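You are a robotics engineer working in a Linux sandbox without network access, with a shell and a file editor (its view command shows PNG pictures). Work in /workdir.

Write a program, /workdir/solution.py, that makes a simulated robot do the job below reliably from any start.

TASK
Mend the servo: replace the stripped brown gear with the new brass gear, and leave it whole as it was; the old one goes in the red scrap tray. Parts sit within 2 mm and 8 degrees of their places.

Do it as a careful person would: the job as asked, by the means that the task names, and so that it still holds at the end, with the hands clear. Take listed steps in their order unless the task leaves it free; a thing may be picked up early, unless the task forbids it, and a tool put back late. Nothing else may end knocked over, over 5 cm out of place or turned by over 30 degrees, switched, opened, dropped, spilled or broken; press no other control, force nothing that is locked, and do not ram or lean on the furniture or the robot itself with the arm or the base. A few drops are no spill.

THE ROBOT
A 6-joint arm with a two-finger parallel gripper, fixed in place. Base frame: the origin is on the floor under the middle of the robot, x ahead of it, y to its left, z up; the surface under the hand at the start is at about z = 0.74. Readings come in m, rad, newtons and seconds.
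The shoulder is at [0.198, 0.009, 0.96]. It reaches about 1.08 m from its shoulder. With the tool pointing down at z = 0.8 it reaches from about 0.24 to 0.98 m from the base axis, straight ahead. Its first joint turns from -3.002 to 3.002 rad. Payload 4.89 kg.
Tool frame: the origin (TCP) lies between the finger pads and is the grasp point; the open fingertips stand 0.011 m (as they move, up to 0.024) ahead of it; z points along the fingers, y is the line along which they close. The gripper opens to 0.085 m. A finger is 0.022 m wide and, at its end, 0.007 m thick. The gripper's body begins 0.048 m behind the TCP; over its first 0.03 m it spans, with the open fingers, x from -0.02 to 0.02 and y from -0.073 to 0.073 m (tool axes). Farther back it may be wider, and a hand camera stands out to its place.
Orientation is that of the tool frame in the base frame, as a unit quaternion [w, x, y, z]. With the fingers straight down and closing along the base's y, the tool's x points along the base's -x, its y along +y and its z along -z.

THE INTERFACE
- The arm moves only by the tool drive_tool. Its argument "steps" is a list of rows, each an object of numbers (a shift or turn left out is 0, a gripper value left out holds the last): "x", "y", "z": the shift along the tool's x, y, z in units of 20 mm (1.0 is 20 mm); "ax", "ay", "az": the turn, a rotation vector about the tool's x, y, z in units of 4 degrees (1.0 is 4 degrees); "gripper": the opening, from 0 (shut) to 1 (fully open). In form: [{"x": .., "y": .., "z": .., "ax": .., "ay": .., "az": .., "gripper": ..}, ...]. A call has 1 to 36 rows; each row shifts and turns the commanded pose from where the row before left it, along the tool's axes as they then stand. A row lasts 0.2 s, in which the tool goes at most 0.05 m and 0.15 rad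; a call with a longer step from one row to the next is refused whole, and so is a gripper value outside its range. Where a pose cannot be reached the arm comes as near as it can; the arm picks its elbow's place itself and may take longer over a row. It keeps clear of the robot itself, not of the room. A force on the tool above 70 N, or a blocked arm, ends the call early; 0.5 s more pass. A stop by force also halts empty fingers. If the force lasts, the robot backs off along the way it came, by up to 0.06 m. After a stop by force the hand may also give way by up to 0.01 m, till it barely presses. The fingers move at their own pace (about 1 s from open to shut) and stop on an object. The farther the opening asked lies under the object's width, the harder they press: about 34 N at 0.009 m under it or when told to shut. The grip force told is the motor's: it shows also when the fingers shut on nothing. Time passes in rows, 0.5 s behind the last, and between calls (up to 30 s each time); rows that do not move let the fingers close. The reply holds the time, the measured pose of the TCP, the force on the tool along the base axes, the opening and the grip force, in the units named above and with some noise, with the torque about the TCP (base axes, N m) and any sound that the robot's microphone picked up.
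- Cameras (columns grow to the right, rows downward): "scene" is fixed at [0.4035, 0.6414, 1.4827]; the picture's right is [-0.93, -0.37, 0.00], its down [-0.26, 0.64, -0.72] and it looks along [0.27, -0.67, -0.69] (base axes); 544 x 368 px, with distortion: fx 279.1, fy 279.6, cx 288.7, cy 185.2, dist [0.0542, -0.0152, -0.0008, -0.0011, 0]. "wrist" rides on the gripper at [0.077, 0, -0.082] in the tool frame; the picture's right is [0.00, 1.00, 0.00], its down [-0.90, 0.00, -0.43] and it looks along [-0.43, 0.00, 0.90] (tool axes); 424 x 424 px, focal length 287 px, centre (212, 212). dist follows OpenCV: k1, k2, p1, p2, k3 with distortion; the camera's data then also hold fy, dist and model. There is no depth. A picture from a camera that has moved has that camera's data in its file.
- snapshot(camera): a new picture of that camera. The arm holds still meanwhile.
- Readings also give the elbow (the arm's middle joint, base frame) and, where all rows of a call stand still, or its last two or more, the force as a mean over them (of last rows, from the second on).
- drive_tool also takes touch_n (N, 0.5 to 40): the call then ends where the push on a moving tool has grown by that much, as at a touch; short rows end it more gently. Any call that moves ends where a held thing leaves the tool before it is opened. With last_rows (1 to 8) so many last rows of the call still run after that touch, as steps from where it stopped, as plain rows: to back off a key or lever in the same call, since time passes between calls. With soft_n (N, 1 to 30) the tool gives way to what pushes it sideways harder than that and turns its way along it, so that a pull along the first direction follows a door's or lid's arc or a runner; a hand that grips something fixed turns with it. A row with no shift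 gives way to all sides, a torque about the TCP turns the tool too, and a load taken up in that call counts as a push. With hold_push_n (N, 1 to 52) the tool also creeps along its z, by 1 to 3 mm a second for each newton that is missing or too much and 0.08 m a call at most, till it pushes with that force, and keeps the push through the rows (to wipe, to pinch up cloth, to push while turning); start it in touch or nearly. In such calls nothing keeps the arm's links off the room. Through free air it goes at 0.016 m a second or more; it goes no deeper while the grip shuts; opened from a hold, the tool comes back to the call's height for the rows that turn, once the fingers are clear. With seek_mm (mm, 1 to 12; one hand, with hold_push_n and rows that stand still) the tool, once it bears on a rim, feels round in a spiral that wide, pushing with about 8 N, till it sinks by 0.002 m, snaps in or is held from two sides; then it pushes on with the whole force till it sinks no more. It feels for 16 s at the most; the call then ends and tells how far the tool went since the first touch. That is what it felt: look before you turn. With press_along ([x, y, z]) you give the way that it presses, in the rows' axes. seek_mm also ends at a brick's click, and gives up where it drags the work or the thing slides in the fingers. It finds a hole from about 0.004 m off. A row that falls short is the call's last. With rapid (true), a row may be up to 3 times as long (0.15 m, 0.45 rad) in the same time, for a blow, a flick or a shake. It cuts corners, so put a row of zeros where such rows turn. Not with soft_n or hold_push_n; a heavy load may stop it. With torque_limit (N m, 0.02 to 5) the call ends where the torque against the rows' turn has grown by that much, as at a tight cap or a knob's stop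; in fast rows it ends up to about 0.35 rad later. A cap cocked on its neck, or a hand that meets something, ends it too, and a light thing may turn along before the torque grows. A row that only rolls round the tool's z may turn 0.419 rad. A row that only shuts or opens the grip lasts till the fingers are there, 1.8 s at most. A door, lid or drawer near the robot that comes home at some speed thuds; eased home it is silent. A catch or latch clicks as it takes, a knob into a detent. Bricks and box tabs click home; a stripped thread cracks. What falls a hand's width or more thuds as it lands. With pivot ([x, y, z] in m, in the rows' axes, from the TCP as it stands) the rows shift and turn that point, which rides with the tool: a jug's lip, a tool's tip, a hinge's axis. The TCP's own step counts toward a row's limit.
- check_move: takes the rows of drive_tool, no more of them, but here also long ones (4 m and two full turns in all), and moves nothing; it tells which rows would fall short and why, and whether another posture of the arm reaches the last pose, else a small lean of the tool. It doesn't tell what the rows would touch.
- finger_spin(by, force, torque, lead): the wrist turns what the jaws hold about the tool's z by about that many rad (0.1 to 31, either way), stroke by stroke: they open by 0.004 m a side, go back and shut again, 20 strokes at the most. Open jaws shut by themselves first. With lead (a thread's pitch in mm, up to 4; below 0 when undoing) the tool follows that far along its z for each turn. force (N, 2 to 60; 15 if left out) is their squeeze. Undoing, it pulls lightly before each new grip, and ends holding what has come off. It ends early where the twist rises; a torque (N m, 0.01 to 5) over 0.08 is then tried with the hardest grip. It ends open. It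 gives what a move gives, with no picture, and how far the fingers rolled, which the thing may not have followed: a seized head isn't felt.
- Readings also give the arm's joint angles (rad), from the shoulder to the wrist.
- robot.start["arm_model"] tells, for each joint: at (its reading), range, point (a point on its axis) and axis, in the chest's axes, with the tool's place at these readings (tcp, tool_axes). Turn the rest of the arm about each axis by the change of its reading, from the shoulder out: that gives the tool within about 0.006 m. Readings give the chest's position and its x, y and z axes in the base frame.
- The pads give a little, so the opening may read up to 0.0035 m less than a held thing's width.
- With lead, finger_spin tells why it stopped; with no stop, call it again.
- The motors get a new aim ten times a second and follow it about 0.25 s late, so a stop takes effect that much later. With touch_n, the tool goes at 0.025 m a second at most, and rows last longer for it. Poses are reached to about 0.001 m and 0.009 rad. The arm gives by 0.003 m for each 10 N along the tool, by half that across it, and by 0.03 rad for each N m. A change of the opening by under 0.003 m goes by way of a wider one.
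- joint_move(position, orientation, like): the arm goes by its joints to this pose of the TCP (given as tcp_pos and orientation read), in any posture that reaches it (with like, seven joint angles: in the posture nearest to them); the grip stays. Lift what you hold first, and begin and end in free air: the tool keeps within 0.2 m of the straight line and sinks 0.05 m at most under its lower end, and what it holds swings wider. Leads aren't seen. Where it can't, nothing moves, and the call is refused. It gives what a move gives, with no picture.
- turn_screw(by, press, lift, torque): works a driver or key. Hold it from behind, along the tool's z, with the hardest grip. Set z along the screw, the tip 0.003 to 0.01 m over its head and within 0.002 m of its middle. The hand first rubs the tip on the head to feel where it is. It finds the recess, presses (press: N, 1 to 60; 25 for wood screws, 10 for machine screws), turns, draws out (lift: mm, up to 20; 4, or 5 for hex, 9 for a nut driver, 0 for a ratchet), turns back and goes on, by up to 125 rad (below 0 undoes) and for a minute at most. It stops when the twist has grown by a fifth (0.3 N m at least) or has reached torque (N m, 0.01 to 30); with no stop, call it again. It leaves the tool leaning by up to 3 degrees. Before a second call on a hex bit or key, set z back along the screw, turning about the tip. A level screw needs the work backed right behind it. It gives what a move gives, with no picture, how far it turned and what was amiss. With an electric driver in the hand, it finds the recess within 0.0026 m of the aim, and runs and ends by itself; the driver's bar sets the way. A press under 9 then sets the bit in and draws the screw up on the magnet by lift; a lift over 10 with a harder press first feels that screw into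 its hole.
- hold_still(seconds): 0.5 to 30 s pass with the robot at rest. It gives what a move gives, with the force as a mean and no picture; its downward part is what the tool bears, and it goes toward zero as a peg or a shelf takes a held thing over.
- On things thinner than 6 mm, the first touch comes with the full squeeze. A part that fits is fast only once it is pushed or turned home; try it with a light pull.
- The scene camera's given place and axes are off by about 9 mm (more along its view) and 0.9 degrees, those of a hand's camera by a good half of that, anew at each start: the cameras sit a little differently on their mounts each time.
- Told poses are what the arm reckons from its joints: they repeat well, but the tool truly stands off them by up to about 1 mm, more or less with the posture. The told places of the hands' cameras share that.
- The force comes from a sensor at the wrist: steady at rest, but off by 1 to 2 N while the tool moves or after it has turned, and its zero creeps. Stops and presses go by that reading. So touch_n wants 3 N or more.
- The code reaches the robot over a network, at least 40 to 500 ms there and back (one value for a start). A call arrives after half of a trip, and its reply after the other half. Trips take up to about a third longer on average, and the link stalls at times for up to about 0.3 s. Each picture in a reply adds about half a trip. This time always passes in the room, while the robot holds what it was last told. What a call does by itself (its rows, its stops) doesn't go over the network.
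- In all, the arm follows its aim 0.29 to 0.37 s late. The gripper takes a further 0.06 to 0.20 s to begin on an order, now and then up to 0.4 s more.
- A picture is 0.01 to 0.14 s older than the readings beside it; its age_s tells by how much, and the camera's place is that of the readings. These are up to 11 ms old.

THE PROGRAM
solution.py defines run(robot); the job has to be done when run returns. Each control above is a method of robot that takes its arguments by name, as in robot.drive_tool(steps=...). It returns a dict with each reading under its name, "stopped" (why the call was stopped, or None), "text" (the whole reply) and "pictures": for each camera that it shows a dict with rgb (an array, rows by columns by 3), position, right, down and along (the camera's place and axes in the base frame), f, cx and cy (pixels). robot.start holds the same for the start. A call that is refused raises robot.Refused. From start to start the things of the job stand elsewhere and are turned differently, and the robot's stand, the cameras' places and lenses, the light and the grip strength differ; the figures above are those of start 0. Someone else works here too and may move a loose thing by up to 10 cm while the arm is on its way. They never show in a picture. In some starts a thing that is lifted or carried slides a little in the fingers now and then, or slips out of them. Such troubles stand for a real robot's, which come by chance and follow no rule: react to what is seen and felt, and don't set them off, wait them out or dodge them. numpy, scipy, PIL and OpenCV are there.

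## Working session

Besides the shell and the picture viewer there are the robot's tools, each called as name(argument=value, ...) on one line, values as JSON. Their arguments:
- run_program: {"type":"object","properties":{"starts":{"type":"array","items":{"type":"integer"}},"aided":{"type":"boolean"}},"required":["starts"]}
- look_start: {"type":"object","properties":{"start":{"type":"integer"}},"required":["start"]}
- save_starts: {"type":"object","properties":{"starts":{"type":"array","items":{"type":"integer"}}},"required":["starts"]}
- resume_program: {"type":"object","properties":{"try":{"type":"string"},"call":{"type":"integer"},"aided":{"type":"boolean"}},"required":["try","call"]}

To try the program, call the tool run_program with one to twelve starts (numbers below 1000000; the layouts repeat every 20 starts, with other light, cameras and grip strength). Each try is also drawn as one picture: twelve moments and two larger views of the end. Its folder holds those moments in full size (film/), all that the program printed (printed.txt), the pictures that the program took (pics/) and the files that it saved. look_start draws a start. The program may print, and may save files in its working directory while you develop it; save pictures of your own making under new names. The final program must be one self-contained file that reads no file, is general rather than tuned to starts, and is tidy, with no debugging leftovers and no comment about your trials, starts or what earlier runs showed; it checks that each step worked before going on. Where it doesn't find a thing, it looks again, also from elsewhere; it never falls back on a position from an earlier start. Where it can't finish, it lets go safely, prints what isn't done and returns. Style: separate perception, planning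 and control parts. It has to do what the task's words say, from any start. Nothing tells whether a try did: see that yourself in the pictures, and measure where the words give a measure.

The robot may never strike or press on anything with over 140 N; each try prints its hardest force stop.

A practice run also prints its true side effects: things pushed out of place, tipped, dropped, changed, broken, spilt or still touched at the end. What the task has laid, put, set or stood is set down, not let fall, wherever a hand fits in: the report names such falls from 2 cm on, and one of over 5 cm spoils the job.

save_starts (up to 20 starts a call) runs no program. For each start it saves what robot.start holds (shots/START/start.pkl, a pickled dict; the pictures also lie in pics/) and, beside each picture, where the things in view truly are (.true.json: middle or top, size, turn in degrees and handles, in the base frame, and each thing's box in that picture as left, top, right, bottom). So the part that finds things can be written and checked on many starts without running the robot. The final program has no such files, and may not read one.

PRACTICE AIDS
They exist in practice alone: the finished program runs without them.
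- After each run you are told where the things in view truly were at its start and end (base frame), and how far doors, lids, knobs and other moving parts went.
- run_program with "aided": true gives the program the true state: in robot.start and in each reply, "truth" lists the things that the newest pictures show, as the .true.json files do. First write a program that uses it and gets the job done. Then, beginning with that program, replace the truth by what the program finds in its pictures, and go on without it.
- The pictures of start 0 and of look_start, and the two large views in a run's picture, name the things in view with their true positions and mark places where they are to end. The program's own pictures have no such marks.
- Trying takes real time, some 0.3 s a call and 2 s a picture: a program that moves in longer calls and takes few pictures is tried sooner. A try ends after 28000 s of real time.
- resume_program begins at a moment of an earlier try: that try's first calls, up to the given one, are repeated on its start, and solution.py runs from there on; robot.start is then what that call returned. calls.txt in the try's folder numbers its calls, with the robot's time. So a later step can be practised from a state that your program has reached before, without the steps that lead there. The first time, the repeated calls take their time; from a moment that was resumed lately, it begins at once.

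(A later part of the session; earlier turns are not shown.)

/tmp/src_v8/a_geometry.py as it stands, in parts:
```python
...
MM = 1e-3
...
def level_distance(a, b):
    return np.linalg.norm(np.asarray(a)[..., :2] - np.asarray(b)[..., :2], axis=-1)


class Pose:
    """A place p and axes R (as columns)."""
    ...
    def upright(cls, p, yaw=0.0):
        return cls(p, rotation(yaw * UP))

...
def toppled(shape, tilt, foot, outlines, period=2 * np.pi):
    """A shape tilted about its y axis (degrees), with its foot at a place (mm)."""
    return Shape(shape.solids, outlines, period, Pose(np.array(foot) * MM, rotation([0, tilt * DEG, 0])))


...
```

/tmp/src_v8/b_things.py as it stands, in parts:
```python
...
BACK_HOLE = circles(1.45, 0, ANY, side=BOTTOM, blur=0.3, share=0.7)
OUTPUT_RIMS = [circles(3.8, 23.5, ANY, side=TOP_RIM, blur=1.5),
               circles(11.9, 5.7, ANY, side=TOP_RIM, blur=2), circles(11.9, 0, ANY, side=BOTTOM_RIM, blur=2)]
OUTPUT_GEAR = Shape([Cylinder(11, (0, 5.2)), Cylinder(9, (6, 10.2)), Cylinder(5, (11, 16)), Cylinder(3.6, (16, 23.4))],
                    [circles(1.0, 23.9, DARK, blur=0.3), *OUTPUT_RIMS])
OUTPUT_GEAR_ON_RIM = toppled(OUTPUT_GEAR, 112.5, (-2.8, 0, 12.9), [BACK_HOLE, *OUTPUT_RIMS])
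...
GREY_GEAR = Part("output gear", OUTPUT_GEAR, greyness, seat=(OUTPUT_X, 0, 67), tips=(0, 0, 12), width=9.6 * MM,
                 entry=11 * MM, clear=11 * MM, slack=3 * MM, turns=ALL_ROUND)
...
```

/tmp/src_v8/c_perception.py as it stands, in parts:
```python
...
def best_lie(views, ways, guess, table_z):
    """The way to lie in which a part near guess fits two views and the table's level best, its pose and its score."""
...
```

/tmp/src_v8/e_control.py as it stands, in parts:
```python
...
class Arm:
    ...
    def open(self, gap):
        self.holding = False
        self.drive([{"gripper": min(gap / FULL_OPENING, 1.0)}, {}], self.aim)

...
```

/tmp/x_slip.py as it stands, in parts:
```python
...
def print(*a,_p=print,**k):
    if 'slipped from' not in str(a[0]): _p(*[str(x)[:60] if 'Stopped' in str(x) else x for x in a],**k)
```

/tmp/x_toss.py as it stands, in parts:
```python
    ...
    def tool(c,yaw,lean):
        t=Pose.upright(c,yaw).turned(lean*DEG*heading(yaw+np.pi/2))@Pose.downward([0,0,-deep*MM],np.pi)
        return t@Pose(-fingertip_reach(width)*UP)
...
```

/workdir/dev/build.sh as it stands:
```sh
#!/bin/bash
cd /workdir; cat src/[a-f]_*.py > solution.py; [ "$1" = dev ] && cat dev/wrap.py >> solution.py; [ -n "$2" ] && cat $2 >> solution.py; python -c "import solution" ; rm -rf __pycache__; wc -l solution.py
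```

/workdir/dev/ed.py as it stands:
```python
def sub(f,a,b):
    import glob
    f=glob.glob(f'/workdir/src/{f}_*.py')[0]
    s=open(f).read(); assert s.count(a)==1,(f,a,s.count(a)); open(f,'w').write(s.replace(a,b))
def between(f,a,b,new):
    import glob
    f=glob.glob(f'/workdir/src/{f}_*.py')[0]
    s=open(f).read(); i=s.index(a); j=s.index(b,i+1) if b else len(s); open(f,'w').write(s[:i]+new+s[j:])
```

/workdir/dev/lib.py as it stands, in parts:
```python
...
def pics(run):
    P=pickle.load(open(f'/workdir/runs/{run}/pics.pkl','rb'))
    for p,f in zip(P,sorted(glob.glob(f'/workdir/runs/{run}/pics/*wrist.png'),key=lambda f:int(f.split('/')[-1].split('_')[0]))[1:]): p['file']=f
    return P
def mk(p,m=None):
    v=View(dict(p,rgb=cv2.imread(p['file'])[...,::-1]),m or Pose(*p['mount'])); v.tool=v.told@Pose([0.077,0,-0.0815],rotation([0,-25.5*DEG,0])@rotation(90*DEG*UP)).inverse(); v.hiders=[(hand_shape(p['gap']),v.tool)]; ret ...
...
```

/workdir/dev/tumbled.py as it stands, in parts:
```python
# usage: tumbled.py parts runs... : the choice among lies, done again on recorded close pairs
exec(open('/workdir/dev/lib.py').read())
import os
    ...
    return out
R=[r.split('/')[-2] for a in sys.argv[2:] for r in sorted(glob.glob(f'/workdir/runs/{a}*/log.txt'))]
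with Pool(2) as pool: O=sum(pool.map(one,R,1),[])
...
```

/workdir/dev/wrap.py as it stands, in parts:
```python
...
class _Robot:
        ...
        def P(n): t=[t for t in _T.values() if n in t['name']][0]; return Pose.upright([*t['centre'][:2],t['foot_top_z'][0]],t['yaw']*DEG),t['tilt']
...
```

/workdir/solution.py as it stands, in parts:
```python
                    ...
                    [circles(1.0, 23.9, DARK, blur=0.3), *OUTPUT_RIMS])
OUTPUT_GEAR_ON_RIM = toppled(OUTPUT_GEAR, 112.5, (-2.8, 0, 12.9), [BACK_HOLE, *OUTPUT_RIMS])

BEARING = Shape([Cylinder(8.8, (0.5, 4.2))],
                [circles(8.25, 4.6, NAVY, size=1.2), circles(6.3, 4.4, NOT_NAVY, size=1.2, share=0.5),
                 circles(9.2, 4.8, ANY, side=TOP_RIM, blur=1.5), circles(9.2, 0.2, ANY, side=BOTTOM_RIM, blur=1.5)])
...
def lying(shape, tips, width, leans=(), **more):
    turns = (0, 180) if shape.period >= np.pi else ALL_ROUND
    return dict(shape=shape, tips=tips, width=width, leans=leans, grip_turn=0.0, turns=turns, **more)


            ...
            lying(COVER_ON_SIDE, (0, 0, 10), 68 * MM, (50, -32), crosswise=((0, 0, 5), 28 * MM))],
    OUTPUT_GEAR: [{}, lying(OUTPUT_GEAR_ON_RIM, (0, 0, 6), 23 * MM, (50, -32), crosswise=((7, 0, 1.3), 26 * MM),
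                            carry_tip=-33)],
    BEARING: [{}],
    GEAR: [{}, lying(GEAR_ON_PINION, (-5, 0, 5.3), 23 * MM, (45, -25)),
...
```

```bash
cd /workdir && for r in 089_start27 089_start42; do awk '/> find_astray/{n=0} /pic [0-9]/{n++} /= find_astray/{print n, $0}' runs/$r/log.txt | cut -c1-120; done; for r in 089_start27 089_start42; do echo $r; awk '/> find_astray/{on=1;k=0} on&&/= refine|best_lie/{if(k++<9)print} /= find_astray/{on=0}' runs/$r/log.txt | sed 's/\] *@[^ ]* -> / -> /' | cut -c1-150 | head -24; grep -h "|output\||servo" runs/$r/log.txt | grep "g1[5-7]\.\|g3[5-7]\." | cut -d'|' -f2- | head -3; done
```

```text
77   = find_astray(output gear) -> (output gear, [215.73 511.52 739.67]@-25.1/0.0)
5   = find_astray(wheel) -> (wheel, [283.61 469.65 739.90]@-24.4/0.0)
77   = find_astray(output gear) -> (output gear, [580.28 -301.68 738.30]@-110.1/0.0)
6   = find_astray(output gear) -> (output gear, [452.57 -299.30 739.00]@15.7/0.0)
6   = find_astray(output gear) -> (output gear, [455.96 -301.84 737.56]@57.7/0.0)
5   = find_astray(output gear) -> (output gear, [450.68 -310.92 740.03]@55.5/0.0)
089_start27
      = refine (view44, view46) OUTPUT_GEAR_ON_RIM [534.88 704.16 750.01 -> ([533.37 705.83 749.70]@-93.9/0.0, 0.7499)
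      = refine (view47, view48) OUTPUT_GEAR_ON_RIM [310.60 773.63 711.33 -> ([310.30 772.51 711.32]@-113.7/0.0, 0.6158)
      = refine (view50, view49) OUTPUT_GEAR_ON_RIM [334.38 731.90 735.25 -> ([334.44 730.97 734.35]@-97.6/0.0, 0.7066)
      = refine (view51, view53) OUTPUT_GEAR_ON_RIM [301.60 749.77 724.88 -> ([301.23 746.35 724.56]@-103.3/0.0, 0.4244)
      = refine (view54, view55) OUTPUT_GEAR [302.41 728.12 764.91 -> ([302.26 728.13 764.76]@0.0/0.0, 0.5845)
      = refine (view57, view56) OUTPUT_GEAR [549.14 720.12 738.48 -> ([548.59 719.56 738.93]@0.0/0.0, 0.7065)
      = refine (view58, view60) OUTPUT_GEAR [345.27 722.82 765.53 -> ([345.73 722.99 765.00]@0.0/0.0, 0.7209)
      = refine (view61, view62) OUTPUT_GEAR [336.64 761.17 759.31 -> ([336.76 761.31 759.01]@0.0/0.0, 0.5017)
      = refine (view64, view63) OUTPUT_GEAR_ON_RIM [280.00 842.26 768.01 -> ([279.22 841.82 767.43]@-158.2/0.0, 0.5478)
      = refine (view140, view141) WHEEL [283.66 469.46 740.43 -> ([283.68 469.49 740.35]@20.7/0.0, 0.9042)
      = refine (view142, view143) WHEEL [283.61 469.65 739.96 -> ([283.61 469.65 739.90]@-24.4/0.0, 0.9678)
      = refine (view143, view142) WHEEL [283.61 469.64 739.96 -> ([283.61 469.65 739.90]@-24.4/0.0, 0.9676)
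      = refine (view142, view143) WHEEL_ON_TOP [283.62 469.64 743.78 -> ([283.62 469.66 743.69]@-24.4/0.0, 0.8391)
      = refine (view143, view142) WHEEL_ON_TOP [283.62 469.63 743.80 -> ([283.62 469.66 743.68]@-24.4/0.0, 0.8398)
      = refine (view142, view143) WHEEL_ON_RIM [278.15 464.37 738.04 -> ([277.29 464.96 737.51]@52.8/0.0, 0.3460)
      = refine (view143, view142) WHEEL_ON_RIM [285.21 464.03 739.48 -> ([285.24 464.05 739.06]@108.1/0.0, 0.4935)
    = best_lie((view142, view143), (wheel, wheel, wheel), [283.68 469.49 740.35]@-24.3/0.0, 0.7404) -> (wheel, [283.61 469.65 739.90]@-24.4/0.0, 0.967
output [216 512 752]@-74.0/0 |bearing [216 512 749]@-74.0/0
servo [284 470 745]@-24.0/0
089_start42
      = refine (view32, view31) OUTPUT_GEAR_ON_RIM [581.88 -301.81 729.94 -> ([580.78 -301.41 730.28]@-113.2/0.0, 0.7085)
      = refine (view33, view34) OUTPUT_GEAR [574.50 -300.73 732.01 -> ([574.54 -301.04 731.94]@-113.2/0.0, 0.5811)
      = refine (view34, view33) OUTPUT_GEAR [577.13 -301.56 735.54 -> ([575.59 -301.21 732.70]@-113.2/0.0, 0.4788)
      = refine (view33, view34) OUTPUT_GEAR_ON_RIM [578.81 -303.19 736.22 -> ([578.34 -303.63 736.67]@-10.4/0.0, 0.5642)
      = refine (view34, view33) OUTPUT_GEAR_ON_RIM [574.28 -307.53 736.91 -> ([573.41 -307.47 739.33]@40.8/0.0, 0.4993)
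    = best_lie((view33, view34), (output gear, output gear), [580.78 -301.41 730.28]@-113.2/0.0, 0.7403) -> (output gear, [573.41 -307.47 739.33]@40.8
      = refine (view36, view35) OUTPUT_GEAR [580.03 -305.53 736.11 -> ([579.94 -305.50 736.06]@0.0/0.0, 0.6274)
      = refine (view37, view38) OUTPUT_GEAR [574.72 -307.30 737.06 -> ([574.27 -307.64 735.61]@-60.7/0.0, 0.3212)
      = refine (view38, view37) OUTPUT_GEAR [573.31 -311.70 723.85 -> ([572.90 -311.91 723.43]@-60.7/0.0, 0.5452)
      = refine (view111, view113) OUTPUT_GEAR_ON_RIM [452.76 -298.91 737.73 -> ([452.80 -298.88 737.71]@16.8/0.0, 0.9628)
      = refine (view114, view115) OUTPUT_GEAR [451.70 -296.62 745.10 -> ([453.67 -298.63 746.27]@16.8/0.0, 0.3715)
      = refine (view115, view114) OUTPUT_GEAR [451.72 -296.59 745.18 -> ([453.69 -298.60 746.38]@16.8/0.0, 0.3705)
      = refine (view114, view115) OUTPUT_GEAR_ON_RIM [452.53 -299.29 738.98 -> ([452.57 -299.30 739.00]@15.7/0.0, 0.9337)
      = refine (view115, view114) OUTPUT_GEAR_ON_RIM [452.57 -299.30 738.95 -> ([452.57 -299.30 739.00]@15.7/0.0, 0.9309)
    = best_lie((view114, view115), (output gear, output gear), [452.80 -298.88 737.71]@16.8/0.0, 0.7403) -> (output gear, [452.57 -299.30 739.00]@15.7
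      = refine (view119, view121) OUTPUT_GEAR_ON_RIM [455.85 -301.05 737.36 -> ([455.92 -301.07 737.26]@57.3/0.0, 0.9531)
      = refine (view122, view123) OUTPUT_GEAR [459.49 -297.87 732.28 -> ([460.62 -298.28 732.65]@57.3/0.0, 0.6029)
      = refine (view123, view122) OUTPUT_GEAR [459.38 -297.55 733.17 -> ([460.56 -298.19 732.92]@57.3/0.0, 0.5986)
      = refine (view122, view123) OUTPUT_GEAR_ON_RIM [456.16 -301.96 737.49 -> ([455.97 -301.84 737.56]@57.7/0.0, 0.8732)
      = refine (view123, view122) OUTPUT_GEAR_ON_RIM [456.13 -301.93 737.46 -> ([455.96 -301.84 737.56]@57.7/0.0, 0.8757)
    = best_lie((view122, view123), (output gear, output gear), [455.92 -301.07 737.26]@57.3/0.0, 0.7403) -> (output gear, [455.96 -301.84 737.56]@57.7
      = refine (view128, view127) OUTPUT_GEAR [450.50 -310.62 740.63 -> ([450.48 -310.70 740.63]@0.0/0.0, 0.8113)
      = refine (view129, view130) OUTPUT_GEAR [450.64 -310.92 739.95 -> ([450.69 -310.92 740.01]@55.5/0.0, 0.8530)
      = refine (view130, view129) OUTPUT_GEAR [450.64 -310.93 740.09 -> ([450.68 -310.92 740.03]@55.5/0.0, 0.8536)
output [577 -306 750]@-51.0/100 |bearing [575 -308 749]@-58.0/90
output [460 -297 748]@122.0/113 |bearing [458 -298 749]@124.0/114
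```

```bash
cd /workdir && cat > /tmp/c8.py <<'E'
exec(open('/workdir/dev/lib.py').read())
from multiprocessing import Pool
SH={0:OUTPUT_GEAR,101:toppled(OUTPUT_GEAR, 101, (-2.8, 0, 12.6), [BACK_HOLE, *OUTPUT_RIMS]),112:OUTPUT_GEAR_ON_RIM}
def one(r):
    O=[]; P=pics(r); I=[i for i,p in enumerate(P) if p['tag']=='find_astray']
    for i in I[::2]:
        t=[t for t in P[i]['truth'] if 'output' in t['name']]
        if not t: continue
        t=t[0]; V=[mk(P[i]),mk(P[i+1])]
        if level_distance(t['centre'],V[0].tool.p)>.02 or t['centre'][2]>.765: continue
        z=P[i]['table_z']; g=Pose.upright([*V[0].tool.p[:2],z],1.); out=f"{r[:3]}_{r[9:]}:{i} tilt {t['tilt']}"; M={}
        for k,s in SH.items():
            _,po,sc=best_lie(V,[replace(GREY_GEAR,shape=s)],g,z); h=(po.p[2]-z)/MM; M[k]=sc-max(-.05*h,.02*h),sc
            out+=f" | {k}: {sc:.2f} z{h:.1f}"
        O.append((t['tilt'],out,M))
    return O
R=[r.split('/')[-2] for a in ('085','087','088','089') for r in sorted(glob.glob(f'/workdir/runs/{a}*/log.txt'))]
with Pool(2) as pool: O=sum(pool.map(one,R,1),[])
C=Counter()
for t,out,M in sorted(O,key=lambda o:o[0]):
    true=0 if t<20 else 101 if t<106 else 112
    a=max((0,112),key=M.get); b=max(M,key=M.get); a=a if M[a][1]>.65 else None; b=b if M[b][1]>.65 else None
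    C[true,a,b]+=1
    if b!=true: print(out,a,b)
print(C)
E
python /tmp/c8.py
```

```text
089_42:37 tilt 100 | 0: 0.61 z1.5 | 101: 0.56 z-0.5 | 112: 0.54 z5.8 None None
089_42:85 tilt 100 | 0: 0.53 z-18.8 | 101: 0.45 z0.3 | 112: 0.51 z4.6 None None
087_19:55 tilt 101 | 0: 0.67 z3.4 | 101: 0.71 z0.0 | 112: 0.78 z1.0 112 112
088_30:49 tilt 101 | 0: 0.56 z8.9 | 101: 0.62 z2.1 | 112: 0.63 z0.3 None None
088_30:64 tilt 101 | 0: 0.62 z-1.1 | 101: 0.64 z0.4 | 112: 0.71 z1.1 112 112
088_30:98 tilt 101 | 0: 0.58 z3.8 | 101: 0.69 z-5.2 | 112: 0.69 z-4.4 None None
088_30:34 tilt 112 | 0: 0.53 z2.2 | 101: 0.68 z-4.6 | 112: 0.65 z6.3 None None
085_17:60 tilt 113 | 0: 0.62 z-1.5 | 101: 0.79 z-4.1 | 112: 0.75 z-4.2 None 101
087_16:34 tilt 113 | 0: 0.59 z-1.6 | 101: 0.56 z-1.4 | 112: 0.62 z0.8 None None
087_16:61 tilt 113 | 0: 0.63 z7.3 | 101: 0.70 z-6.2 | 112: 0.64 z-1.4 None None
087_20:32 tilt 113 | 0: 0.68 z-3.4 | 101: 0.66 z-1.6 | 112: 0.62 z-1.2 None 101
089_25:71 tilt 113 | 0: 0.50 z-0.7 | 101: 0.75 z-3.6 | 112: 0.71 z-4.1 112 101
089_36:42 tilt 114 | 0: 0.59 z-1.1 | 101: 0.74 z-4.0 | 112: 0.64 z1.4 None None
Counter({(0, 0, 0): 28, (112, 112, 112): 25, (101, 112, 101): 10, (101, None, None): 4, (101, None, 101): 4, (112, None, None): 4, (101, 0, 101): 2, (101, 112, 112): 2, (112, None, 101): 2, (112, 112, 101): 1})
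```

```bash
cd /workdir && cat > /tmp/e10.py <<'E'
exec(open('/workdir/dev/ed.py').read())
sub('b','''OUTPUT_GEAR_ON_RIM = toppled(OUTPUT_GEAR, 112.5, (-2.8, 0, 12.9), [BACK_HOLE, *OUTPUT_RIMS])
''','''OUTPUT_GEAR_ON_SHAFT = toppled(OUTPUT_GEAR, 112.5, (-2.8, 0, 12.9), [BACK_HOLE, *OUTPUT_RIMS])
OUTPUT_GEAR_ON_BEARING = toppled(OUTPUT_GEAR, 101, (-2.8, 0, 12.6), [BACK_HOLE, *OUTPUT_RIMS])
''')
between('b','    OUTPUT_GEAR: [{}','    BEARING: [{}]','''    OUTPUT_GEAR: [{}] + [lying(shape, (0, 0, 6), 23 * MM, (50, -32), crosswise=((7, 0, 1.3), 26 * MM), carry_tip=-33)
                         for shape in (OUTPUT_GEAR_ON_SHAFT, OUTPUT_GEAR_ON_BEARING)],
''')
E
python /tmp/e10.py; dev/build.sh; awk 'length>120' solution.py; python -m pyflakes solution.py 2>&1 | head; python - <<'E'
import ast,re
s=open('/workdir/solution.py').read(); t=ast.parse(s); names=set()
for n in ast.walk(t):
    if isinstance(n,(ast.FunctionDef,ast.ClassDef)): names.add(n.name)
    if isinstance(n,ast.Name) and isinstance(n.ctx,ast.Store): names.add(n.id)
    if isinstance(n,ast.Attribute) and isinstance(n.ctx,ast.Store): names.add(n.attr)
    if isinstance(n,ast.alias): names.add(n.asname or n.name)
print([n for n in names if len(re.findall(r'\b'+n+r'\b',s))<2])
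print(re.findall(r'.*(?:truth|open\(\'|pickle|print\().*',s))
E
cp solution.py dev/final_v9.py; rm -rf /tmp/src_v9; cp -r src /tmp/src_v9
```

```text
1462 solution.py
python3.13: No module named pyflakes
['__matmul__', 'run']
['        print(f"The {part.name} slipped from the fingers.")', '        print("The servo is mended and the brown gear is in the scrap tray.")', '        print(f"Stopped: {reason}. Not done: {\'; \'.join(step[0] for step in steps)}.")']
```

run_program(starts=[100000,110021,120042,130063,140084,150105,160126,170147,180168,190189,200210,210231])

```text
start 100000: the program ran to its end; ended at 502 s after 284 calls; force stops 0; side effects: none; picture: runs/090_start100000/film.png
truly, at the start (base frame, m): servo in its vice middle [0.59, -0.279, 0.779], turned -44.0 degrees; new brass gear middle [0.622, -0.471, 0.75], turned 102.0 degrees; black gear cover middle [0.59, -0.279, 0.808], turned -44.0 degrees; red servo wheel middle [0.578, -0.268, 0.829], turned -44.0 degrees; scrap tray top [0.631, -0.096, 0.744], turned -72.0 degrees; teal junior t-shirt middle [0.616, 0.3, 0.778], its own corners (two of the hem, then the upper outer ends) [[0.609, 0.276, 0.773], [0.641, 0.298, 0.746], [0.557, 0.323, 0.745], [0.711, 0.36, 0.745]], the middle of its top edge [0.631, 0.369, 0.746], 17% lying open; white laundry tub middle [0.61, 0.31, 0.775], turned 0.0 degrees; red scrap tray middle [0.631, -0.096, 0.755], turned -72.0 degrees
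truly, at the end (base frame, m): servo in its vice middle [0.589, -0.279, 0.779], turned -44.0 degrees; grey output gear middle [0.578, -0.268, 0.819], turned -35.0 degrees; black gear cover middle [0.589, -0.279, 0.808], turned -44.0 degrees; red servo wheel middle [0.578, -0.268, 0.829], turned -44.0 degrees; stripped brown gear middle [0.63, -0.096, 0.75], turned -9.0 degrees; scrap tray top [0.631, -0.096, 0.744], turned -72.0 degrees; red scrap tray middle [0.631, -0.096, 0.755], turned -72.0 degrees; servo leaflet middle [0.865, -0.295, 0.873], turned -88.0 degrees
The servo is mended and the brown gear is in the scrap tray.

start 110021: the program ran to its end; ended at 535 s after 298 calls; force stops 0; side effects: none; picture: runs/090_start110021/film.png
truly, at the start (base frame, m): servo in its vice middle [0.647, -0.36, 0.779], turned -122.0 degrees; new brass gear middle [0.587, -0.605, 0.75], turned -132.0 degrees; black gear cover middle [0.647, -0.36, 0.808], turned -122.0 degrees; red servo wheel middle [0.656, -0.346, 0.829], turned -122.0 degrees; scrap tray top [0.607, -0.182, 0.744], turned -76.0 degrees; teal junior t-shirt middle [0.616, 0.199, 0.778], its own corners (two of the hem, then the upper outer ends) [[0.609, 0.176, 0.773], [0.642, 0.197, 0.746], [0.557, 0.223, 0.745], [0.712, 0.26, 0.745]], the middle of its top edge [0.631, 0.269, 0.746], 17% lying open; white laundry tub middle [0.61, 0.21, 0.775], turned 0.0 degrees; red scrap tray middle [0.607, -0.182, 0.755], turned -76.0 degrees
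truly, at the end (base frame, m): servo in its vice middle [0.647, -0.36, 0.779], turned -122.0 degrees; black gear cover middle [0.647, -0.36, 0.808], turned -122.0 degrees; red servo wheel middle [0.656, -0.346, 0.829], turned -122.0 degrees; stripped brown gear middle [0.606, -0.183, 0.75], turned -17.0 degrees; scrap tray top [0.607, -0.182, 0.744], turned -76.0 degrees; red scrap tray middle [0.607, -0.182, 0.755], turned -76.0 degrees; servo leaflet middle [0.853, -0.336, 0.873], turned -92.0 degrees
The servo is mended and the brown gear is in the scrap tray.

start 120042: the program ran to its end; ended at 515 s after 282 calls; force stops 0; side effects: none; picture: runs/090_start120042/film.png
truly, at the start (base frame, m): servo in its vice middle [0.679, -0.308, 0.779], turned -61.0 degrees; new brass gear middle [0.583, -0.208, 0.746], turned -81.0 degrees; black gear cover middle [0.679, -0.308, 0.808], turned -61.0 degrees; red servo wheel middle [0.671, -0.294, 0.829], turned -61.0 degrees; scrap tray top [0.609, -0.042, 0.744], turned -77.0 degrees; red scrap tray middle [0.609, -0.042, 0.755], turned -77.0 degrees; teal junior t-shirt middle [0.616, 0.3, 0.778], its own corners (two of the hem, then the upper outer ends) [[0.609, 0.276, 0.773], [0.641, 0.298, 0.746], [0.557, 0.323, 0.745], [0.711, 0.36, 0.745]], the middle of its top edge [0.631, 0.369, 0.746], 17% lying open; white laundry tub middle [0.61, 0.31, 0.775], turned 0.0 degrees; servo leaflet middle [0.865, -0.26, 0.873], turned -90.0 degrees
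truly, at the end (base frame, m): servo in its vice middle [0.679, -0.308, 0.779], turned -61.0 degrees; black gear cover middle [0.679, -0.308, 0.808], turned -61.0 degrees; red servo wheel middle [0.671, -0.294, 0.829], turned -61.0 degrees; stripped brown gear middle [0.61, -0.042, 0.75], turned -4.0 degrees; scrap tray top [0.609, -0.042, 0.744], turned -77.0 degrees; red scrap tray middle [0.609, -0.042, 0.755], turned -77.0 degrees; servo leaflet middle [0.865, -0.26, 0.873], turned -90.0 degrees
The servo is mended and the brown gear is in the scrap tray.

start 130063: the program ran to its end; ended at 523 s after 304 calls; force stops 0; side effects: none; picture: runs/090_start130063/film.png
truly, at the start (base frame, m): servo in its vice middle [0.271, 0.494, 0.779], turned -44.0 degrees; new brass gear middle [0.316, 0.612, 0.746], turned -106.0 degrees; black gear cover middle [0.271, 0.494, 0.808], turned -44.0 degrees; red servo wheel middle [0.259, 0.505, 0.829], turned -44.0 degrees; scrap tray top [0.122, 0.592, 0.744], turned 0.0 degrees; white servo tray middle [0.539, 0.554, 0.749], turned 3.0 degrees
truly, at the end (base frame, m): servo in its vice middle [0.271, 0.493, 0.779], turned -44.0 degrees; grey output gear middle [0.259, 0.505, 0.819], turned -45.0 degrees; black gear cover middle [0.271, 0.493, 0.808], turned -44.0 degrees; red servo wheel middle [0.259, 0.505, 0.829], turned -44.0 degrees; stripped brown gear middle [0.122, 0.592, 0.75], turned 78.0 degrees; scrap tray top [0.122, 0.592, 0.744], turned 0.0 degrees; red scrap tray middle [0.122, 0.592, 0.755], turned 0.0 degrees; servo leaflet middle [0.312, 0.805, 0.873], turned 4.0 degrees
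The servo is mended and the brown gear is in the scrap tray.

start 140084: the program ran to its end; ended at 485 s after 287 calls; force stops 0; side effects: none; picture: runs/090_start140084/film.png
truly, at the start (base frame, m): servo in its vice middle [0.407, 0.586, 0.779], turned -19.0 degrees; new brass gear middle [0.637, 0.499, 0.75], turned 0.0 degrees; black gear cover middle [0.407, 0.586, 0.808], turned -19.0 degrees; red servo wheel middle [0.392, 0.591, 0.829], turned -19.0 degrees; scrap tray top [0.205, 0.572, 0.744], turned 13.0 degrees; teal junior t-shirt middle [-0.199, 0.566, 0.778], its own corners (two of the hem, then the upper outer ends) [[-0.176, 0.559, 0.773], [-0.197, 0.592, 0.746], [-0.223, 0.507, 0.745], [-0.259, 0.662, 0.745]], the middle of its top edge [-0.268, 0.581, 0.746], 17% lying open; white laundry tub middle [-0.21, 0.56, 0.775], turned 90.0 degrees; red scrap tray middle [0.205, 0.572, 0.755], turned 13.0 degrees
truly, at the end (base frame, m): servo in its vice middle [0.407, 0.586, 0.779], turned -19.0 degrees; black gear cover middle [0.407, 0.586, 0.808], turned -19.0 degrees; red servo wheel middle [0.392, 0.591, 0.829], turned -19.0 degrees; stripped brown gear middle [0.205, 0.572, 0.75], turned 70.0 degrees; scrap tray top [0.205, 0.572, 0.744], turned 13.0 degrees; red scrap tray middle [0.205, 0.572, 0.755], turned 13.0 degrees; servo leaflet middle [0.427, 0.8, 0.873], turned 2.0 degrees
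The servo is mended and the brown gear is in the scrap tray.

start 150105: the program ran to its end; ended at 566 s after 287 calls; force stops 0; side effects: none; picture: runs/090_start150105/film.png
truly, at the start (base frame, m): servo in its vice middle [0.578, -0.268, 0.779], turned -78.0 degrees; new brass gear middle [0.673, -0.438, 0.746], turned 174.0 degrees; black gear cover middle [0.578, -0.268, 0.808], turned -78.0 degrees; red servo wheel middle [0.575, -0.252, 0.829], turned -78.0 degrees; scrap tray top [0.712, -0.237, 0.744], turned 175.0 degrees
truly, at the end (base frame, m): servo in its vice middle [0.578, -0.268, 0.779], turned -78.0 degrees; grey output gear middle [0.575, -0.252, 0.819], turned -79.0 degrees; black gear cover middle [0.578, -0.268, 0.808], turned -78.0 degrees; red servo wheel middle [0.575, -0.252, 0.829], turned -78.0 degrees; stripped brown gear middle [0.712, -0.237, 0.75], turned -19.0 degrees; scrap tray top [0.712, -0.237, 0.744], turned 175.0 degrees; red scrap tray middle [0.712, -0.237, 0.755], turned 175.0 degrees; servo leaflet middle [0.914, -0.332, 0.873], turned -89.0 degrees
The servo is mended and the brown gear is in the scrap tray.

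start 160126: the program ran to its end; ended at 694 s after 371 calls; force stops 0; side effects: none; picture: runs/090_start160126/film.png
truly, at the start (base frame, m): servo in its vice middle [0.323, 0.546, 0.779], turned 7.0 degrees; new brass gear middle [0.629, 0.498, 0.75], turned 100.0 degrees; grey output gear middle [0.307, 0.544, 0.819], turned 7.0 degrees; black gear cover middle [0.323, 0.546, 0.808], turned 7.0 degrees; red servo wheel middle [0.307, 0.544, 0.829], turned 7.0 degrees; red scrap tray middle [0.162, 0.589, 0.755], turned 20.0 degrees; white servo tray middle [0.605, 0.563, 0.749], turned -2.0 degrees; servo leaflet middle [0.332, 0.803, 0.873], turned 0.0 degrees
truly, at the end (base frame, m): servo in its vice middle [0.323, 0.546, 0.779], turned 7.0 degrees; black gear cover middle [0.323, 0.546, 0.808], turned 7.0 degrees; red servo wheel middle [0.307, 0.544, 0.829], turned 7.0 degrees; stripped brown gear middle [0.162, 0.589, 0.75], turned 75.0 degrees; scrap tray top [0.162, 0.589, 0.744], turned 20.0 degrees; red scrap tray middle [0.162, 0.589, 0.755], turned 20.0 degrees; servo leaflet middle [0.332, 0.803, 0.873], turned 0.0 degrees
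The output gear slipped from the fingers.
The output gear slipped from the fingers.
The cover slipped from the fingers.
The servo is mended and the brown gear is in the scrap tray.

start 170147: the program ran to its end; ended at 521 s after 276 calls; force stops 0; side effects: none; picture: runs/090_start170147/film.png
truly, at the start (base frame, m): servo in its vice middle [0.338, 0.6, 0.779], turned -25.0 degrees; new brass gear middle [0.543, 0.601, 0.75], turned -113.0 degrees; black gear cover middle [0.338, 0.6, 0.808], turned -25.0 degrees; red servo wheel middle [0.323, 0.607, 0.829], turned -25.0 degrees; scrap tray top [0.186, 0.618, 0.744], turned 0.0 degrees; red scrap tray middle [0.186, 0.618, 0.755], turned 0.0 degrees
truly, at the end (base frame, m): servo in its vice middle [0.337, 0.6, 0.779], turned -25.0 degrees; black gear cover middle [0.337, 0.6, 0.808], turned -25.0 degrees; red servo wheel middle [0.323, 0.607, 0.829], turned -25.0 degrees; stripped brown gear middle [0.186, 0.618, 0.75], turned 56.0 degrees; scrap tray top [0.186, 0.618, 0.744], turned 0.0 degrees; red scrap tray middle [0.186, 0.618, 0.755], turned 0.0 degrees; servo leaflet middle [0.424, 0.802, 0.873], turned 1.0 degrees
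The servo is mended and the brown gear is in the scrap tray.

start 180168: the program ran to its end; ended at 494 s after 280 calls; force stops 0; side effects: none; picture: runs/090_start180168/film.png
truly, at the start (base frame, m): servo in its vice middle [0.248, 0.634, 0.779], turned -8.0 degrees; new brass gear middle [0.327, 0.509, 0.746], turned -57.0 degrees; black gear cover middle [0.248, 0.634, 0.808], turned -8.0 degrees; red servo wheel middle [0.232, 0.636, 0.829], turned -8.0 degrees; scrap tray top [0.295, 0.379, 0.744], turned 90.0 degrees; servo leaflet middle [0.248, 0.821, 0.873], turned 1.0 degrees; teal junior t-shirt middle [-0.249, 0.566, 0.778], its own corners (two of the hem, then the upper outer ends) [[-0.226, 0.559, 0.773], [-0.247, 0.592, 0.746], [-0.273, 0.507, 0.745], [-0.31, 0.662, 0.745]], the middle of its top edge [-0.319, 0.581, 0.746], 17% lying open; red scrap tray middle [0.295, 0.379, 0.755], turned 90.0 degrees; white laundry tub middle [-0.26, 0.56, 0.775], turned 90.0 degrees
truly, at the end (base frame, m): servo in its vice middle [0.248, 0.634, 0.779], turned -8.0 degrees; black gear cover middle [0.248, 0.634, 0.808], turned -8.0 degrees; red servo wheel middle [0.232, 0.636, 0.829], turned -8.0 degrees; stripped brown gear middle [0.296, 0.379, 0.75], turned 52.0 degrees; scrap tray top [0.295, 0.379, 0.744], turned 90.0 degrees; red scrap tray middle [0.295, 0.379, 0.755], turned 90.0 degrees
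The servo is mended and the brown gear is in the scrap tray.

start 190189: the program ran to its end; ended at 543 s after 277 calls; force stops 0; side effects: none; picture: runs/090_start190189/film.png
truly, at the start (base frame, m): servo in its vice middle [0.677, -0.277, 0.779], turned -85.0 degrees; new brass gear middle [0.63, -0.472, 0.75], turned -48.0 degrees; black gear cover middle [0.677, -0.277, 0.808], turned -85.0 degrees; red servo wheel middle [0.676, -0.261, 0.829], turned -85.0 degrees; scrap tray top [0.7, -0.097, 0.744], turned -80.0 degrees
truly, at the end (base frame, m): servo in its vice middle [0.677, -0.277, 0.779], turned -85.0 degrees; black gear cover middle [0.677, -0.277, 0.808], turned -85.0 degrees; red servo wheel middle [0.676, -0.261, 0.829], turned -85.0 degrees; stripped brown gear middle [0.701, -0.098, 0.75], turned -8.0 degrees; scrap tray top [0.7, -0.097, 0.744], turned -80.0 degrees; red scrap tray middle [0.7, -0.097, 0.755], turned -80.0 degrees; servo leaflet middle [0.907, -0.201, 0.873], turned -90.0 degrees
The servo is mended and the brown gear is in the scrap tray.

start 200210: the program ran to its end; ended at 529 s after 277 calls; force stops 0; side effects: none; picture: runs/090_start200210/film.png
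truly, at the start (base frame, m): servo in its vice middle [0.372, 0.566, 0.779], turned -41.0 degrees; new brass gear middle [0.533, 0.416, 0.746], turned -163.0 degrees; black gear cover middle [0.372, 0.566, 0.808], turned -41.0 degrees; red servo wheel middle [0.36, 0.576, 0.829], turned -41.0 degrees; scrap tray top [0.152, 0.566, 0.744], turned 16.0 degrees; red scrap tray middle [0.152, 0.566, 0.755], turned 16.0 degrees; teal junior t-shirt middle [-0.199, 0.566, 0.778], its own corners (two of the hem, then the upper outer ends) [[-0.176, 0.559, 0.773], [-0.197, 0.592, 0.746], [-0.223, 0.507, 0.745], [-0.259, 0.662, 0.745]], the middle of its top edge [-0.268, 0.581, 0.746], 17% lying open; servo leaflet middle [0.315, 0.819, 0.873], turned 1.0 degrees; white laundry tub middle [-0.21, 0.56, 0.775], turned 90.0 degrees
truly, at the end (base frame, m): servo in its vice middle [0.372, 0.566, 0.779], turned -41.0 degrees; black gear cover middle [0.372, 0.566, 0.808], turned -41.0 degrees; red servo wheel middle [0.36, 0.576, 0.829], turned -41.0 degrees; stripped brown gear middle [0.151, 0.567, 0.75], turned 75.0 degrees; scrap tray top [0.152, 0.566, 0.744], turned 16.0 degrees; red scrap tray middle [0.152, 0.566, 0.755], turned 16.0 degrees; servo leaflet middle [0.315, 0.819, 0.873], turned 1.0 degrees
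The servo is mended and the brown gear is in the scrap tray.

start 210231: the program ran to its end; ended at 482 s after 285 calls; force stops 0; side effects: none; picture: runs/090_start210231/film.png
truly, at the start (base frame, m): servo in its vice middle [0.534, -0.283, 0.779], turned -48.0 degrees; new brass gear middle [0.665, -0.229, 0.746], turned 177.0 degrees; black gear cover middle [0.534, -0.283, 0.808], turned -48.0 degrees; red servo wheel middle [0.523, -0.271, 0.829], turned -48.0 degrees; scrap tray top [0.603, -0.067, 0.744], turned -84.0 degrees; white servo tray middle [0.615, -0.515, 0.749], turned -90.0 degrees
truly, at the end (base frame, m): servo in its vice middle [0.533, -0.283, 0.779], turned -48.0 degrees; grey output gear middle [0.523, -0.271, 0.819], turned -48.0 degrees; black gear cover middle [0.533, -0.283, 0.808], turned -48.0 degrees; red servo wheel middle [0.523, -0.271, 0.829], turned -47.0 degrees; stripped brown gear middle [0.604, -0.067, 0.75], turned -6.0 degrees; scrap tray top [0.603, -0.067, 0.744], turned -84.0 degrees; red scrap tray middle [0.603, -0.067, 0.755], turned -84.0 degrees; servo leaflet middle [0.849, -0.269, 0.873], turned -93.0 degrees
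The servo is mended and the brown gear is in the scrap tray.
```

run_program(starts=[220252,230273,240294,250315,260336,270357,280378,290399,300400,310421,320446,330468])

```text
start 220252: the program ran to its end; ended at 565 s after 299 calls; force stops 0; side effects: none; picture: runs/091_start220252/film.png
truly, at the start (base frame, m): servo in its vice middle [0.661, -0.272, 0.779], turned -108.0 degrees; new brass gear middle [0.663, -0.154, 0.746], turned -43.0 degrees; black gear cover middle [0.661, -0.272, 0.808], turned -108.0 degrees; red servo wheel middle [0.666, -0.257, 0.829], turned -108.0 degrees; scrap tray top [0.776, -0.097, 0.744], turned -103.0 degrees; red scrap tray middle [0.776, -0.097, 0.755], turned -103.0 degrees; white servo tray middle [0.708, -0.491, 0.749], turned -103.0 degrees
truly, at the end (base frame, m): servo in its vice middle [0.661, -0.272, 0.779], turned -108.0 degrees; grey output gear middle [0.666, -0.257, 0.819], turned -108.0 degrees; black gear cover middle [0.661, -0.272, 0.808], turned -107.0 degrees; red servo wheel middle [0.666, -0.257, 0.829], turned -108.0 degrees; stripped brown gear middle [0.776, -0.096, 0.75], turned -7.0 degrees; scrap tray top [0.776, -0.097, 0.744], turned -103.0 degrees; red scrap tray middle [0.776, -0.097, 0.755], turned -103.0 degrees; servo leaflet middle [0.962, -0.299, 0.873], turned -88.0 degrees
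The servo is mended and the brown gear is in the scrap tray.

start 230273: the program ran to its end; ended at 557 s after 284 calls; force stops 0; side effects: none; picture: runs/091_start230273/film.png
truly, at the start (base frame, m): servo in its vice middle [0.634, -0.299, 0.779], turned -115.0 degrees; new brass gear middle [0.553, -0.588, 0.75], turned -26.0 degrees; black gear cover middle [0.634, -0.299, 0.808], turned -115.0 degrees; red servo wheel middle [0.64, -0.285, 0.829], turned -115.0 degrees; scrap tray top [0.625, -0.132, 0.744], turned -113.0 degrees; red scrap tray middle [0.625, -0.132, 0.755], turned -113.0 degrees
truly, at the end (base frame, m): servo in its vice middle [0.634, -0.299, 0.779], turned -115.0 degrees; black gear cover middle [0.634, -0.299, 0.808], turned -114.0 degrees; red servo wheel middle [0.641, -0.285, 0.829], turned -114.0 degrees; stripped brown gear middle [0.626, -0.131, 0.75], turned -12.0 degrees; scrap tray top [0.625, -0.132, 0.744], turned -113.0 degrees; red scrap tray middle [0.625, -0.132, 0.755], turned -113.0 degrees; servo leaflet middle [0.856, -0.245, 0.873], turned -89.0 degrees
The servo is mended and the brown gear is in the scrap tray.

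start 240294: the program ran to its end; ended at 586 s after 339 calls; force stops 0; side effects: none; picture: runs/091_start240294/film.png
truly, at the start (base frame, m): servo in its vice middle [0.605, -0.206, 0.779], turned -75.0 degrees; new brass gear middle [0.579, -0.373, 0.746], turned 14.0 degrees; black gear cover middle [0.605, -0.206, 0.808], turned -75.0 degrees; red servo wheel middle [0.601, -0.19, 0.829], turned -75.0 degrees; scrap tray top [0.681, -0.043, 0.744], turned -82.0 degrees; white servo tray middle [0.651, -0.526, 0.749], turned -84.0 degrees
truly, at the end (base frame, m): servo in its vice middle [0.605, -0.206, 0.779], turned -75.0 degrees; grey output gear middle [0.601, -0.19, 0.819], turned -95.0 degrees; black gear cover middle [0.605, -0.206, 0.808], turned -76.0 degrees; red servo wheel middle [0.601, -0.19, 0.829], turned -76.0 degrees; stripped brown gear middle [0.682, -0.042, 0.75], turned -4.0 degrees; scrap tray top [0.681, -0.043, 0.744], turned -82.0 degrees; red scrap tray middle [0.681, -0.043, 0.755], turned -82.0 degrees; servo leaflet middle [0.903, -0.254, 0.873], turned -86.0 degrees
The output gear slipped from the fingers.
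The servo is mended and the brown gear is in the scrap tray.

start 250315: the program ran to its end; ended at 509 s after 275 calls; force stops 0; side effects: none; picture: runs/091_start250315/film.png
truly, at the start (base frame, m): servo in its vice middle [0.526, -0.296, 0.779], turned -84.0 degrees; new brass gear middle [0.635, -0.374, 0.746], turned 135.0 degrees; black gear cover middle [0.526, -0.296, 0.808], turned -84.0 degrees; red servo wheel middle [0.525, -0.28, 0.829], turned -84.0 degrees; scrap tray top [0.66, -0.269, 0.744], turned -13.0 degrees; red scrap tray middle [0.66, -0.269, 0.755], turned -13.0 degrees
truly, at the end (base frame, m): servo in its vice middle [0.526, -0.296, 0.779], turned -84.0 degrees; grey output gear middle [0.525, -0.28, 0.819], turned -86.0 degrees; black gear cover middle [0.526, -0.296, 0.808], turned -84.0 degrees; red servo wheel middle [0.525, -0.28, 0.829], turned -84.0 degrees; stripped brown gear middle [0.659, -0.27, 0.75], turned -22.0 degrees; scrap tray top [0.66, -0.269, 0.744], turned -13.0 degrees; servo leaflet middle [0.849, -0.256, 0.873], turned -91.0 degrees; red scrap tray middle [0.66, -0.269, 0.755], turned -13.0 degrees; white servo tray middle [0.607, -0.532, 0.749], turned -89.0 degrees
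The servo is mended and the brown gear is in the scrap tray.

start 260336: the program ran to its end; ended at 570 s after 328 calls; force stops 0; side effects: none; picture: runs/091_start260336/film.png
truly, at the start (base frame, m): servo in its vice middle [0.289, 0.577, 0.779], turned 1.0 degrees; new brass gear middle [0.369, 0.482, 0.746], turned -108.0 degrees; black gear cover middle [0.289, 0.577, 0.808], turned 1.0 degrees; red servo wheel middle [0.273, 0.577, 0.829], turned 1.0 degrees; scrap tray top [0.11, 0.599, 0.744], turned -35.0 degrees; teal junior t-shirt middle [-0.249, 0.566, 0.778], its own corners (two of the hem, then the upper outer ends) [[-0.226, 0.559, 0.773], [-0.247, 0.592, 0.746], [-0.273, 0.507, 0.745], [-0.309, 0.662, 0.745]], the middle of its top edge [-0.318, 0.581, 0.746], 17% lying open; white laundry tub middle [-0.26, 0.56, 0.775], turned 90.0 degrees; red scrap tray middle [0.11, 0.599, 0.755], turned -35.0 degrees
truly, at the end (base frame, m): servo in its vice middle [0.288, 0.577, 0.779], turned 1.0 degrees; black gear cover middle [0.288, 0.577, 0.808], turned 1.0 degrees; red servo wheel middle [0.272, 0.577, 0.829], turned 2.0 degrees; stripped brown gear middle [0.11, 0.598, 0.75], turned 80.0 degrees; scrap tray top [0.11, 0.599, 0.744], turned -35.0 degrees; red scrap tray middle [0.11, 0.599, 0.755], turned -35.0 degrees; servo leaflet middle [0.313, 0.817, 0.873], turned 1.0 degrees
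The servo is mended and the brown gear is in the scrap tray.

start 270357: the program ran to its end; ended at 521 s after 291 calls; force stops 0; side effects: none; picture: runs/091_start270357/film.png
truly, at the start (base frame, m): servo in its vice middle [0.274, 0.509, 0.779], turned 10.0 degrees; new brass gear middle [0.511, 0.406, 0.746], turned -44.0 degrees; black gear cover middle [0.274, 0.509, 0.808], turned 10.0 degrees; red servo wheel middle [0.258, 0.506, 0.829], turned 10.0 degrees; scrap tray top [0.125, 0.629, 0.744], turned 0.0 degrees
truly, at the end (base frame, m): servo in its vice middle [0.273, 0.509, 0.779], turned 10.0 degrees; grey output gear middle [0.258, 0.506, 0.819], turned 10.0 degrees; black gear cover middle [0.273, 0.509, 0.808], turned 10.0 degrees; red servo wheel middle [0.258, 0.506, 0.829], turned 10.0 degrees; stripped brown gear middle [0.124, 0.629, 0.75], turned 78.0 degrees; scrap tray top [0.125, 0.63, 0.744], turned 0.0 degrees; red scrap tray middle [0.125, 0.63, 0.755], turned 0.0 degrees; servo leaflet middle [0.303, 0.808, 0.873], turned 0.0 degrees
The servo is mended and the brown gear is in the scrap tray.

start 280378: the program ran to its end; ended at 761 s after 340 calls; force stops 0; side effects: none; picture: runs/091_start280378/film.png
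truly, at the start (base frame, m): servo in its vice middle [0.632, -0.258, 0.779], turned -134.0 degrees; new brass gear middle [0.605, -0.517, 0.75], turned -150.0 degrees; black gear cover middle [0.632, -0.258, 0.808], turned -134.0 degrees; red servo wheel middle [0.643, -0.246, 0.829], turned -134.0 degrees; scrap tray top [0.664, -0.046, 0.744], turned -98.0 degrees; red scrap tray middle [0.664, -0.046, 0.755], turned -98.0 degrees; teal junior t-shirt middle [0.666, 0.299, 0.778], its own corners (two of the hem, then the upper outer ends) [[0.659, 0.276, 0.773], [0.692, 0.297, 0.746], [0.607, 0.323, 0.745], [0.762, 0.36, 0.745]], the middle of its top edge [0.681, 0.369, 0.746], 17% lying open; white laundry tub middle [0.66, 0.31, 0.775], turned 0.0 degrees
truly, at the end (base frame, m): servo in its vice middle [0.632, -0.257, 0.779], turned -134.0 degrees; black gear cover middle [0.632, -0.257, 0.808], turned -134.0 degrees; red servo wheel middle [0.643, -0.246, 0.829], turned -134.0 degrees; stripped brown gear middle [0.666, -0.046, 0.75], turned -4.0 degrees; scrap tray top [0.664, -0.046, 0.744], turned -98.0 degrees; red scrap tray middle [0.664, -0.046, 0.755], turned -98.0 degrees; servo leaflet middle [0.914, -0.193, 0.873], turned -91.0 degrees
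The brass gear slipped from the fingers.
The servo is mended and the brown gear is in the scrap tray.

start 290399: the program ran to its end; ended at 469 s after 280 calls; force stops 0; side effects: none; picture: runs/091_start290399/film.png
truly, at the start (base frame, m): servo in its vice middle [0.552, -0.391, 0.779], turned -44.0 degrees; new brass gear middle [0.443, -0.648, 0.746], turned -70.0 degrees; black gear cover middle [0.552, -0.391, 0.808], turned -44.0 degrees; red servo wheel middle [0.541, -0.379, 0.829], turned -44.0 degrees; scrap tray top [0.621, -0.211, 0.744], turned -66.0 degrees; teal junior t-shirt middle [0.616, 0.149, 0.778], its own corners (two of the hem, then the upper outer ends) [[0.609, 0.126, 0.773], [0.642, 0.147, 0.746], [0.557, 0.173, 0.745], [0.712, 0.21, 0.745]], the middle of its top edge [0.631, 0.219, 0.746], 17% lying open; white laundry tub middle [0.61, 0.16, 0.775], turned 0.0 degrees; red scrap tray middle [0.621, -0.211, 0.755], turned -66.0 degrees
truly, at the end (base frame, m): servo in its vice middle [0.552, -0.39, 0.779], turned -44.0 degrees; grey output gear middle [0.54, -0.379, 0.819], turned -44.0 degrees; black gear cover middle [0.552, -0.39, 0.808], turned -43.0 degrees; red servo wheel middle [0.54, -0.379, 0.829], turned -43.0 degrees; stripped brown gear middle [0.621, -0.212, 0.75], turned -19.0 degrees; scrap tray top [0.621, -0.211, 0.744], turned -66.0 degrees; red scrap tray middle [0.621, -0.211, 0.755], turned -66.0 degrees; servo leaflet middle [0.865, -0.455, 0.873], turned -92.0 degrees
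The servo is mended and the brown gear is in the scrap tray.

start 300400: the program ran to its end; ended at 560 s after 291 calls; force stops 0; side effects: none; picture: runs/091_start300400/film.png
truly, at the start (base frame, m): servo in its vice middle [0.59, -0.279, 0.779], turned -44.0 degrees; new brass gear middle [0.622, -0.471, 0.75], turned 102.0 degrees; black gear cover middle [0.59, -0.279, 0.808], turned -44.0 degrees; red servo wheel middle [0.578, -0.268, 0.829], turned -44.0 degrees; scrap tray top [0.631, -0.096, 0.744], turned -72.0 degrees; red scrap tray middle [0.631, -0.096, 0.755], turned -72.0 degrees; servo leaflet middle [0.865, -0.295, 0.873], turned -88.0 degrees
truly, at the end (base frame, m): servo in its vice middle [0.589, -0.279, 0.779], turned -44.0 degrees; grey output gear middle [0.578, -0.267, 0.819], turned -44.0 degrees; black gear cover middle [0.589, -0.279, 0.808], turned -44.0 degrees; red servo wheel middle [0.578, -0.268, 0.829], turned -44.0 degrees; stripped brown gear middle [0.63, -0.095, 0.75], turned -15.0 degrees; scrap tray top [0.631, -0.096, 0.744], turned -72.0 degrees; red scrap tray middle [0.631, -0.096, 0.755], turned -72.0 degrees; servo leaflet middle [0.865, -0.295, 0.873], turned -88.0 degrees
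The servo is mended and the brown gear is in the scrap tray.

start 310421: the program ran to its end; ended at 475 s after 278 calls; force stops 0; side effects: none; picture: runs/091_start310421/film.png
truly, at the start (base frame, m): servo in its vice middle [0.647, -0.359, 0.779], turned -122.0 degrees; new brass gear middle [0.587, -0.605, 0.75], turned -132.0 degrees; black gear cover middle [0.647, -0.359, 0.808], turned -122.0 degrees; red servo wheel middle [0.656, -0.346, 0.829], turned -122.0 degrees; scrap tray top [0.607, -0.182, 0.744], turned -76.0 degrees; red scrap tray middle [0.607, -0.182, 0.755], turned -76.0 degrees; servo leaflet middle [0.853, -0.336, 0.873], turned -92.0 degrees; teal junior t-shirt middle [0.616, 0.2, 0.778], its own corners (two of the hem, then the upper outer ends) [[0.609, 0.176, 0.773], [0.641, 0.198, 0.746], [0.557, 0.223, 0.745], [0.712, 0.26, 0.745]], the middle of its top edge [0.631, 0.269, 0.746], 17% lying open
truly, at the end (base frame, m): servo in its vice middle [0.647, -0.359, 0.779], turned -122.0 degrees; black gear cover middle [0.647, -0.359, 0.808], turned -122.0 degrees; red servo wheel middle [0.656, -0.346, 0.829], turned -122.0 degrees; stripped brown gear middle [0.608, -0.182, 0.75], turned -17.0 degrees; scrap tray top [0.607, -0.182, 0.744], turned -76.0 degrees; red scrap tray middle [0.607, -0.182, 0.755], turned -76.0 degrees; servo leaflet middle [0.853, -0.336, 0.873], turned -92.0 degrees
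The servo is mended and the brown gear is in the scrap tray.

start 320446: the program ran to its end; ended at 524 s after 270 calls; force stops 0; side effects: none; picture: runs/091_start320446/film.png
truly, at the start (base frame, m): servo in its vice middle [0.323, 0.546, 0.779], turned 7.0 degrees; new brass gear middle [0.629, 0.498, 0.75], turned 100.0 degrees; grey output gear middle [0.307, 0.544, 0.819], turned 7.0 degrees; black gear cover middle [0.323, 0.546, 0.808], turned 7.0 degrees; red servo wheel middle [0.307, 0.544, 0.829], turned 7.0 degrees; scrap tray top [0.162, 0.589, 0.744], turned 20.0 degrees; white servo tray middle [0.605, 0.563, 0.749], turned -2.0 degrees; red scrap tray middle [0.162, 0.589, 0.755], turned 20.0 degrees
truly, at the end (base frame, m): servo in its vice middle [0.323, 0.546, 0.779], turned 7.0 degrees; grey output gear middle [0.307, 0.544, 0.819], turned 7.0 degrees; black gear cover middle [0.323, 0.546, 0.808], turned 7.0 degrees; red servo wheel middle [0.307, 0.544, 0.829], turned 8.0 degrees; stripped brown gear middle [0.162, 0.589, 0.75], turned 75.0 degrees; scrap tray top [0.162, 0.589, 0.744], turned 20.0 degrees; red scrap tray middle [0.162, 0.589, 0.755], turned 20.0 degrees; servo leaflet middle [0.332, 0.803, 0.873], turned 0.0 degrees
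The servo is mended and the brown gear is in the scrap tray.

start 330468: the program ran to its end; ended at 607 s after 289 calls; force stops 0; side effects: none; picture: runs/091_start330468/film.png
truly, at the start (base frame, m): servo in its vice middle [0.248, 0.634, 0.779], turned -8.0 degrees; new brass gear middle [0.327, 0.509, 0.746], turned -57.0 degrees; black gear cover middle [0.248, 0.634, 0.808], turned -8.0 degrees; red servo wheel middle [0.232, 0.636, 0.829], turned -8.0 degrees; scrap tray top [0.295, 0.379, 0.744], turned 90.0 degrees; red scrap tray middle [0.295, 0.379, 0.755], turned 90.0 degrees; white servo tray middle [0.597, 0.575, 0.749], turned -4.0 degrees
truly, at the end (base frame, m): servo in its vice middle [0.248, 0.634, 0.779], turned -8.0 degrees; black gear cover middle [0.248, 0.634, 0.808], turned -8.0 degrees; red servo wheel middle [0.232, 0.636, 0.829], turned -8.0 degrees; stripped brown gear middle [0.294, 0.379, 0.75], turned 52.0 degrees; scrap tray top [0.295, 0.379, 0.744], turned 90.0 degrees; red scrap tray middle [0.295, 0.379, 0.755], turned 90.0 degrees
The servo is mended and the brown gear is in the scrap tray.
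```

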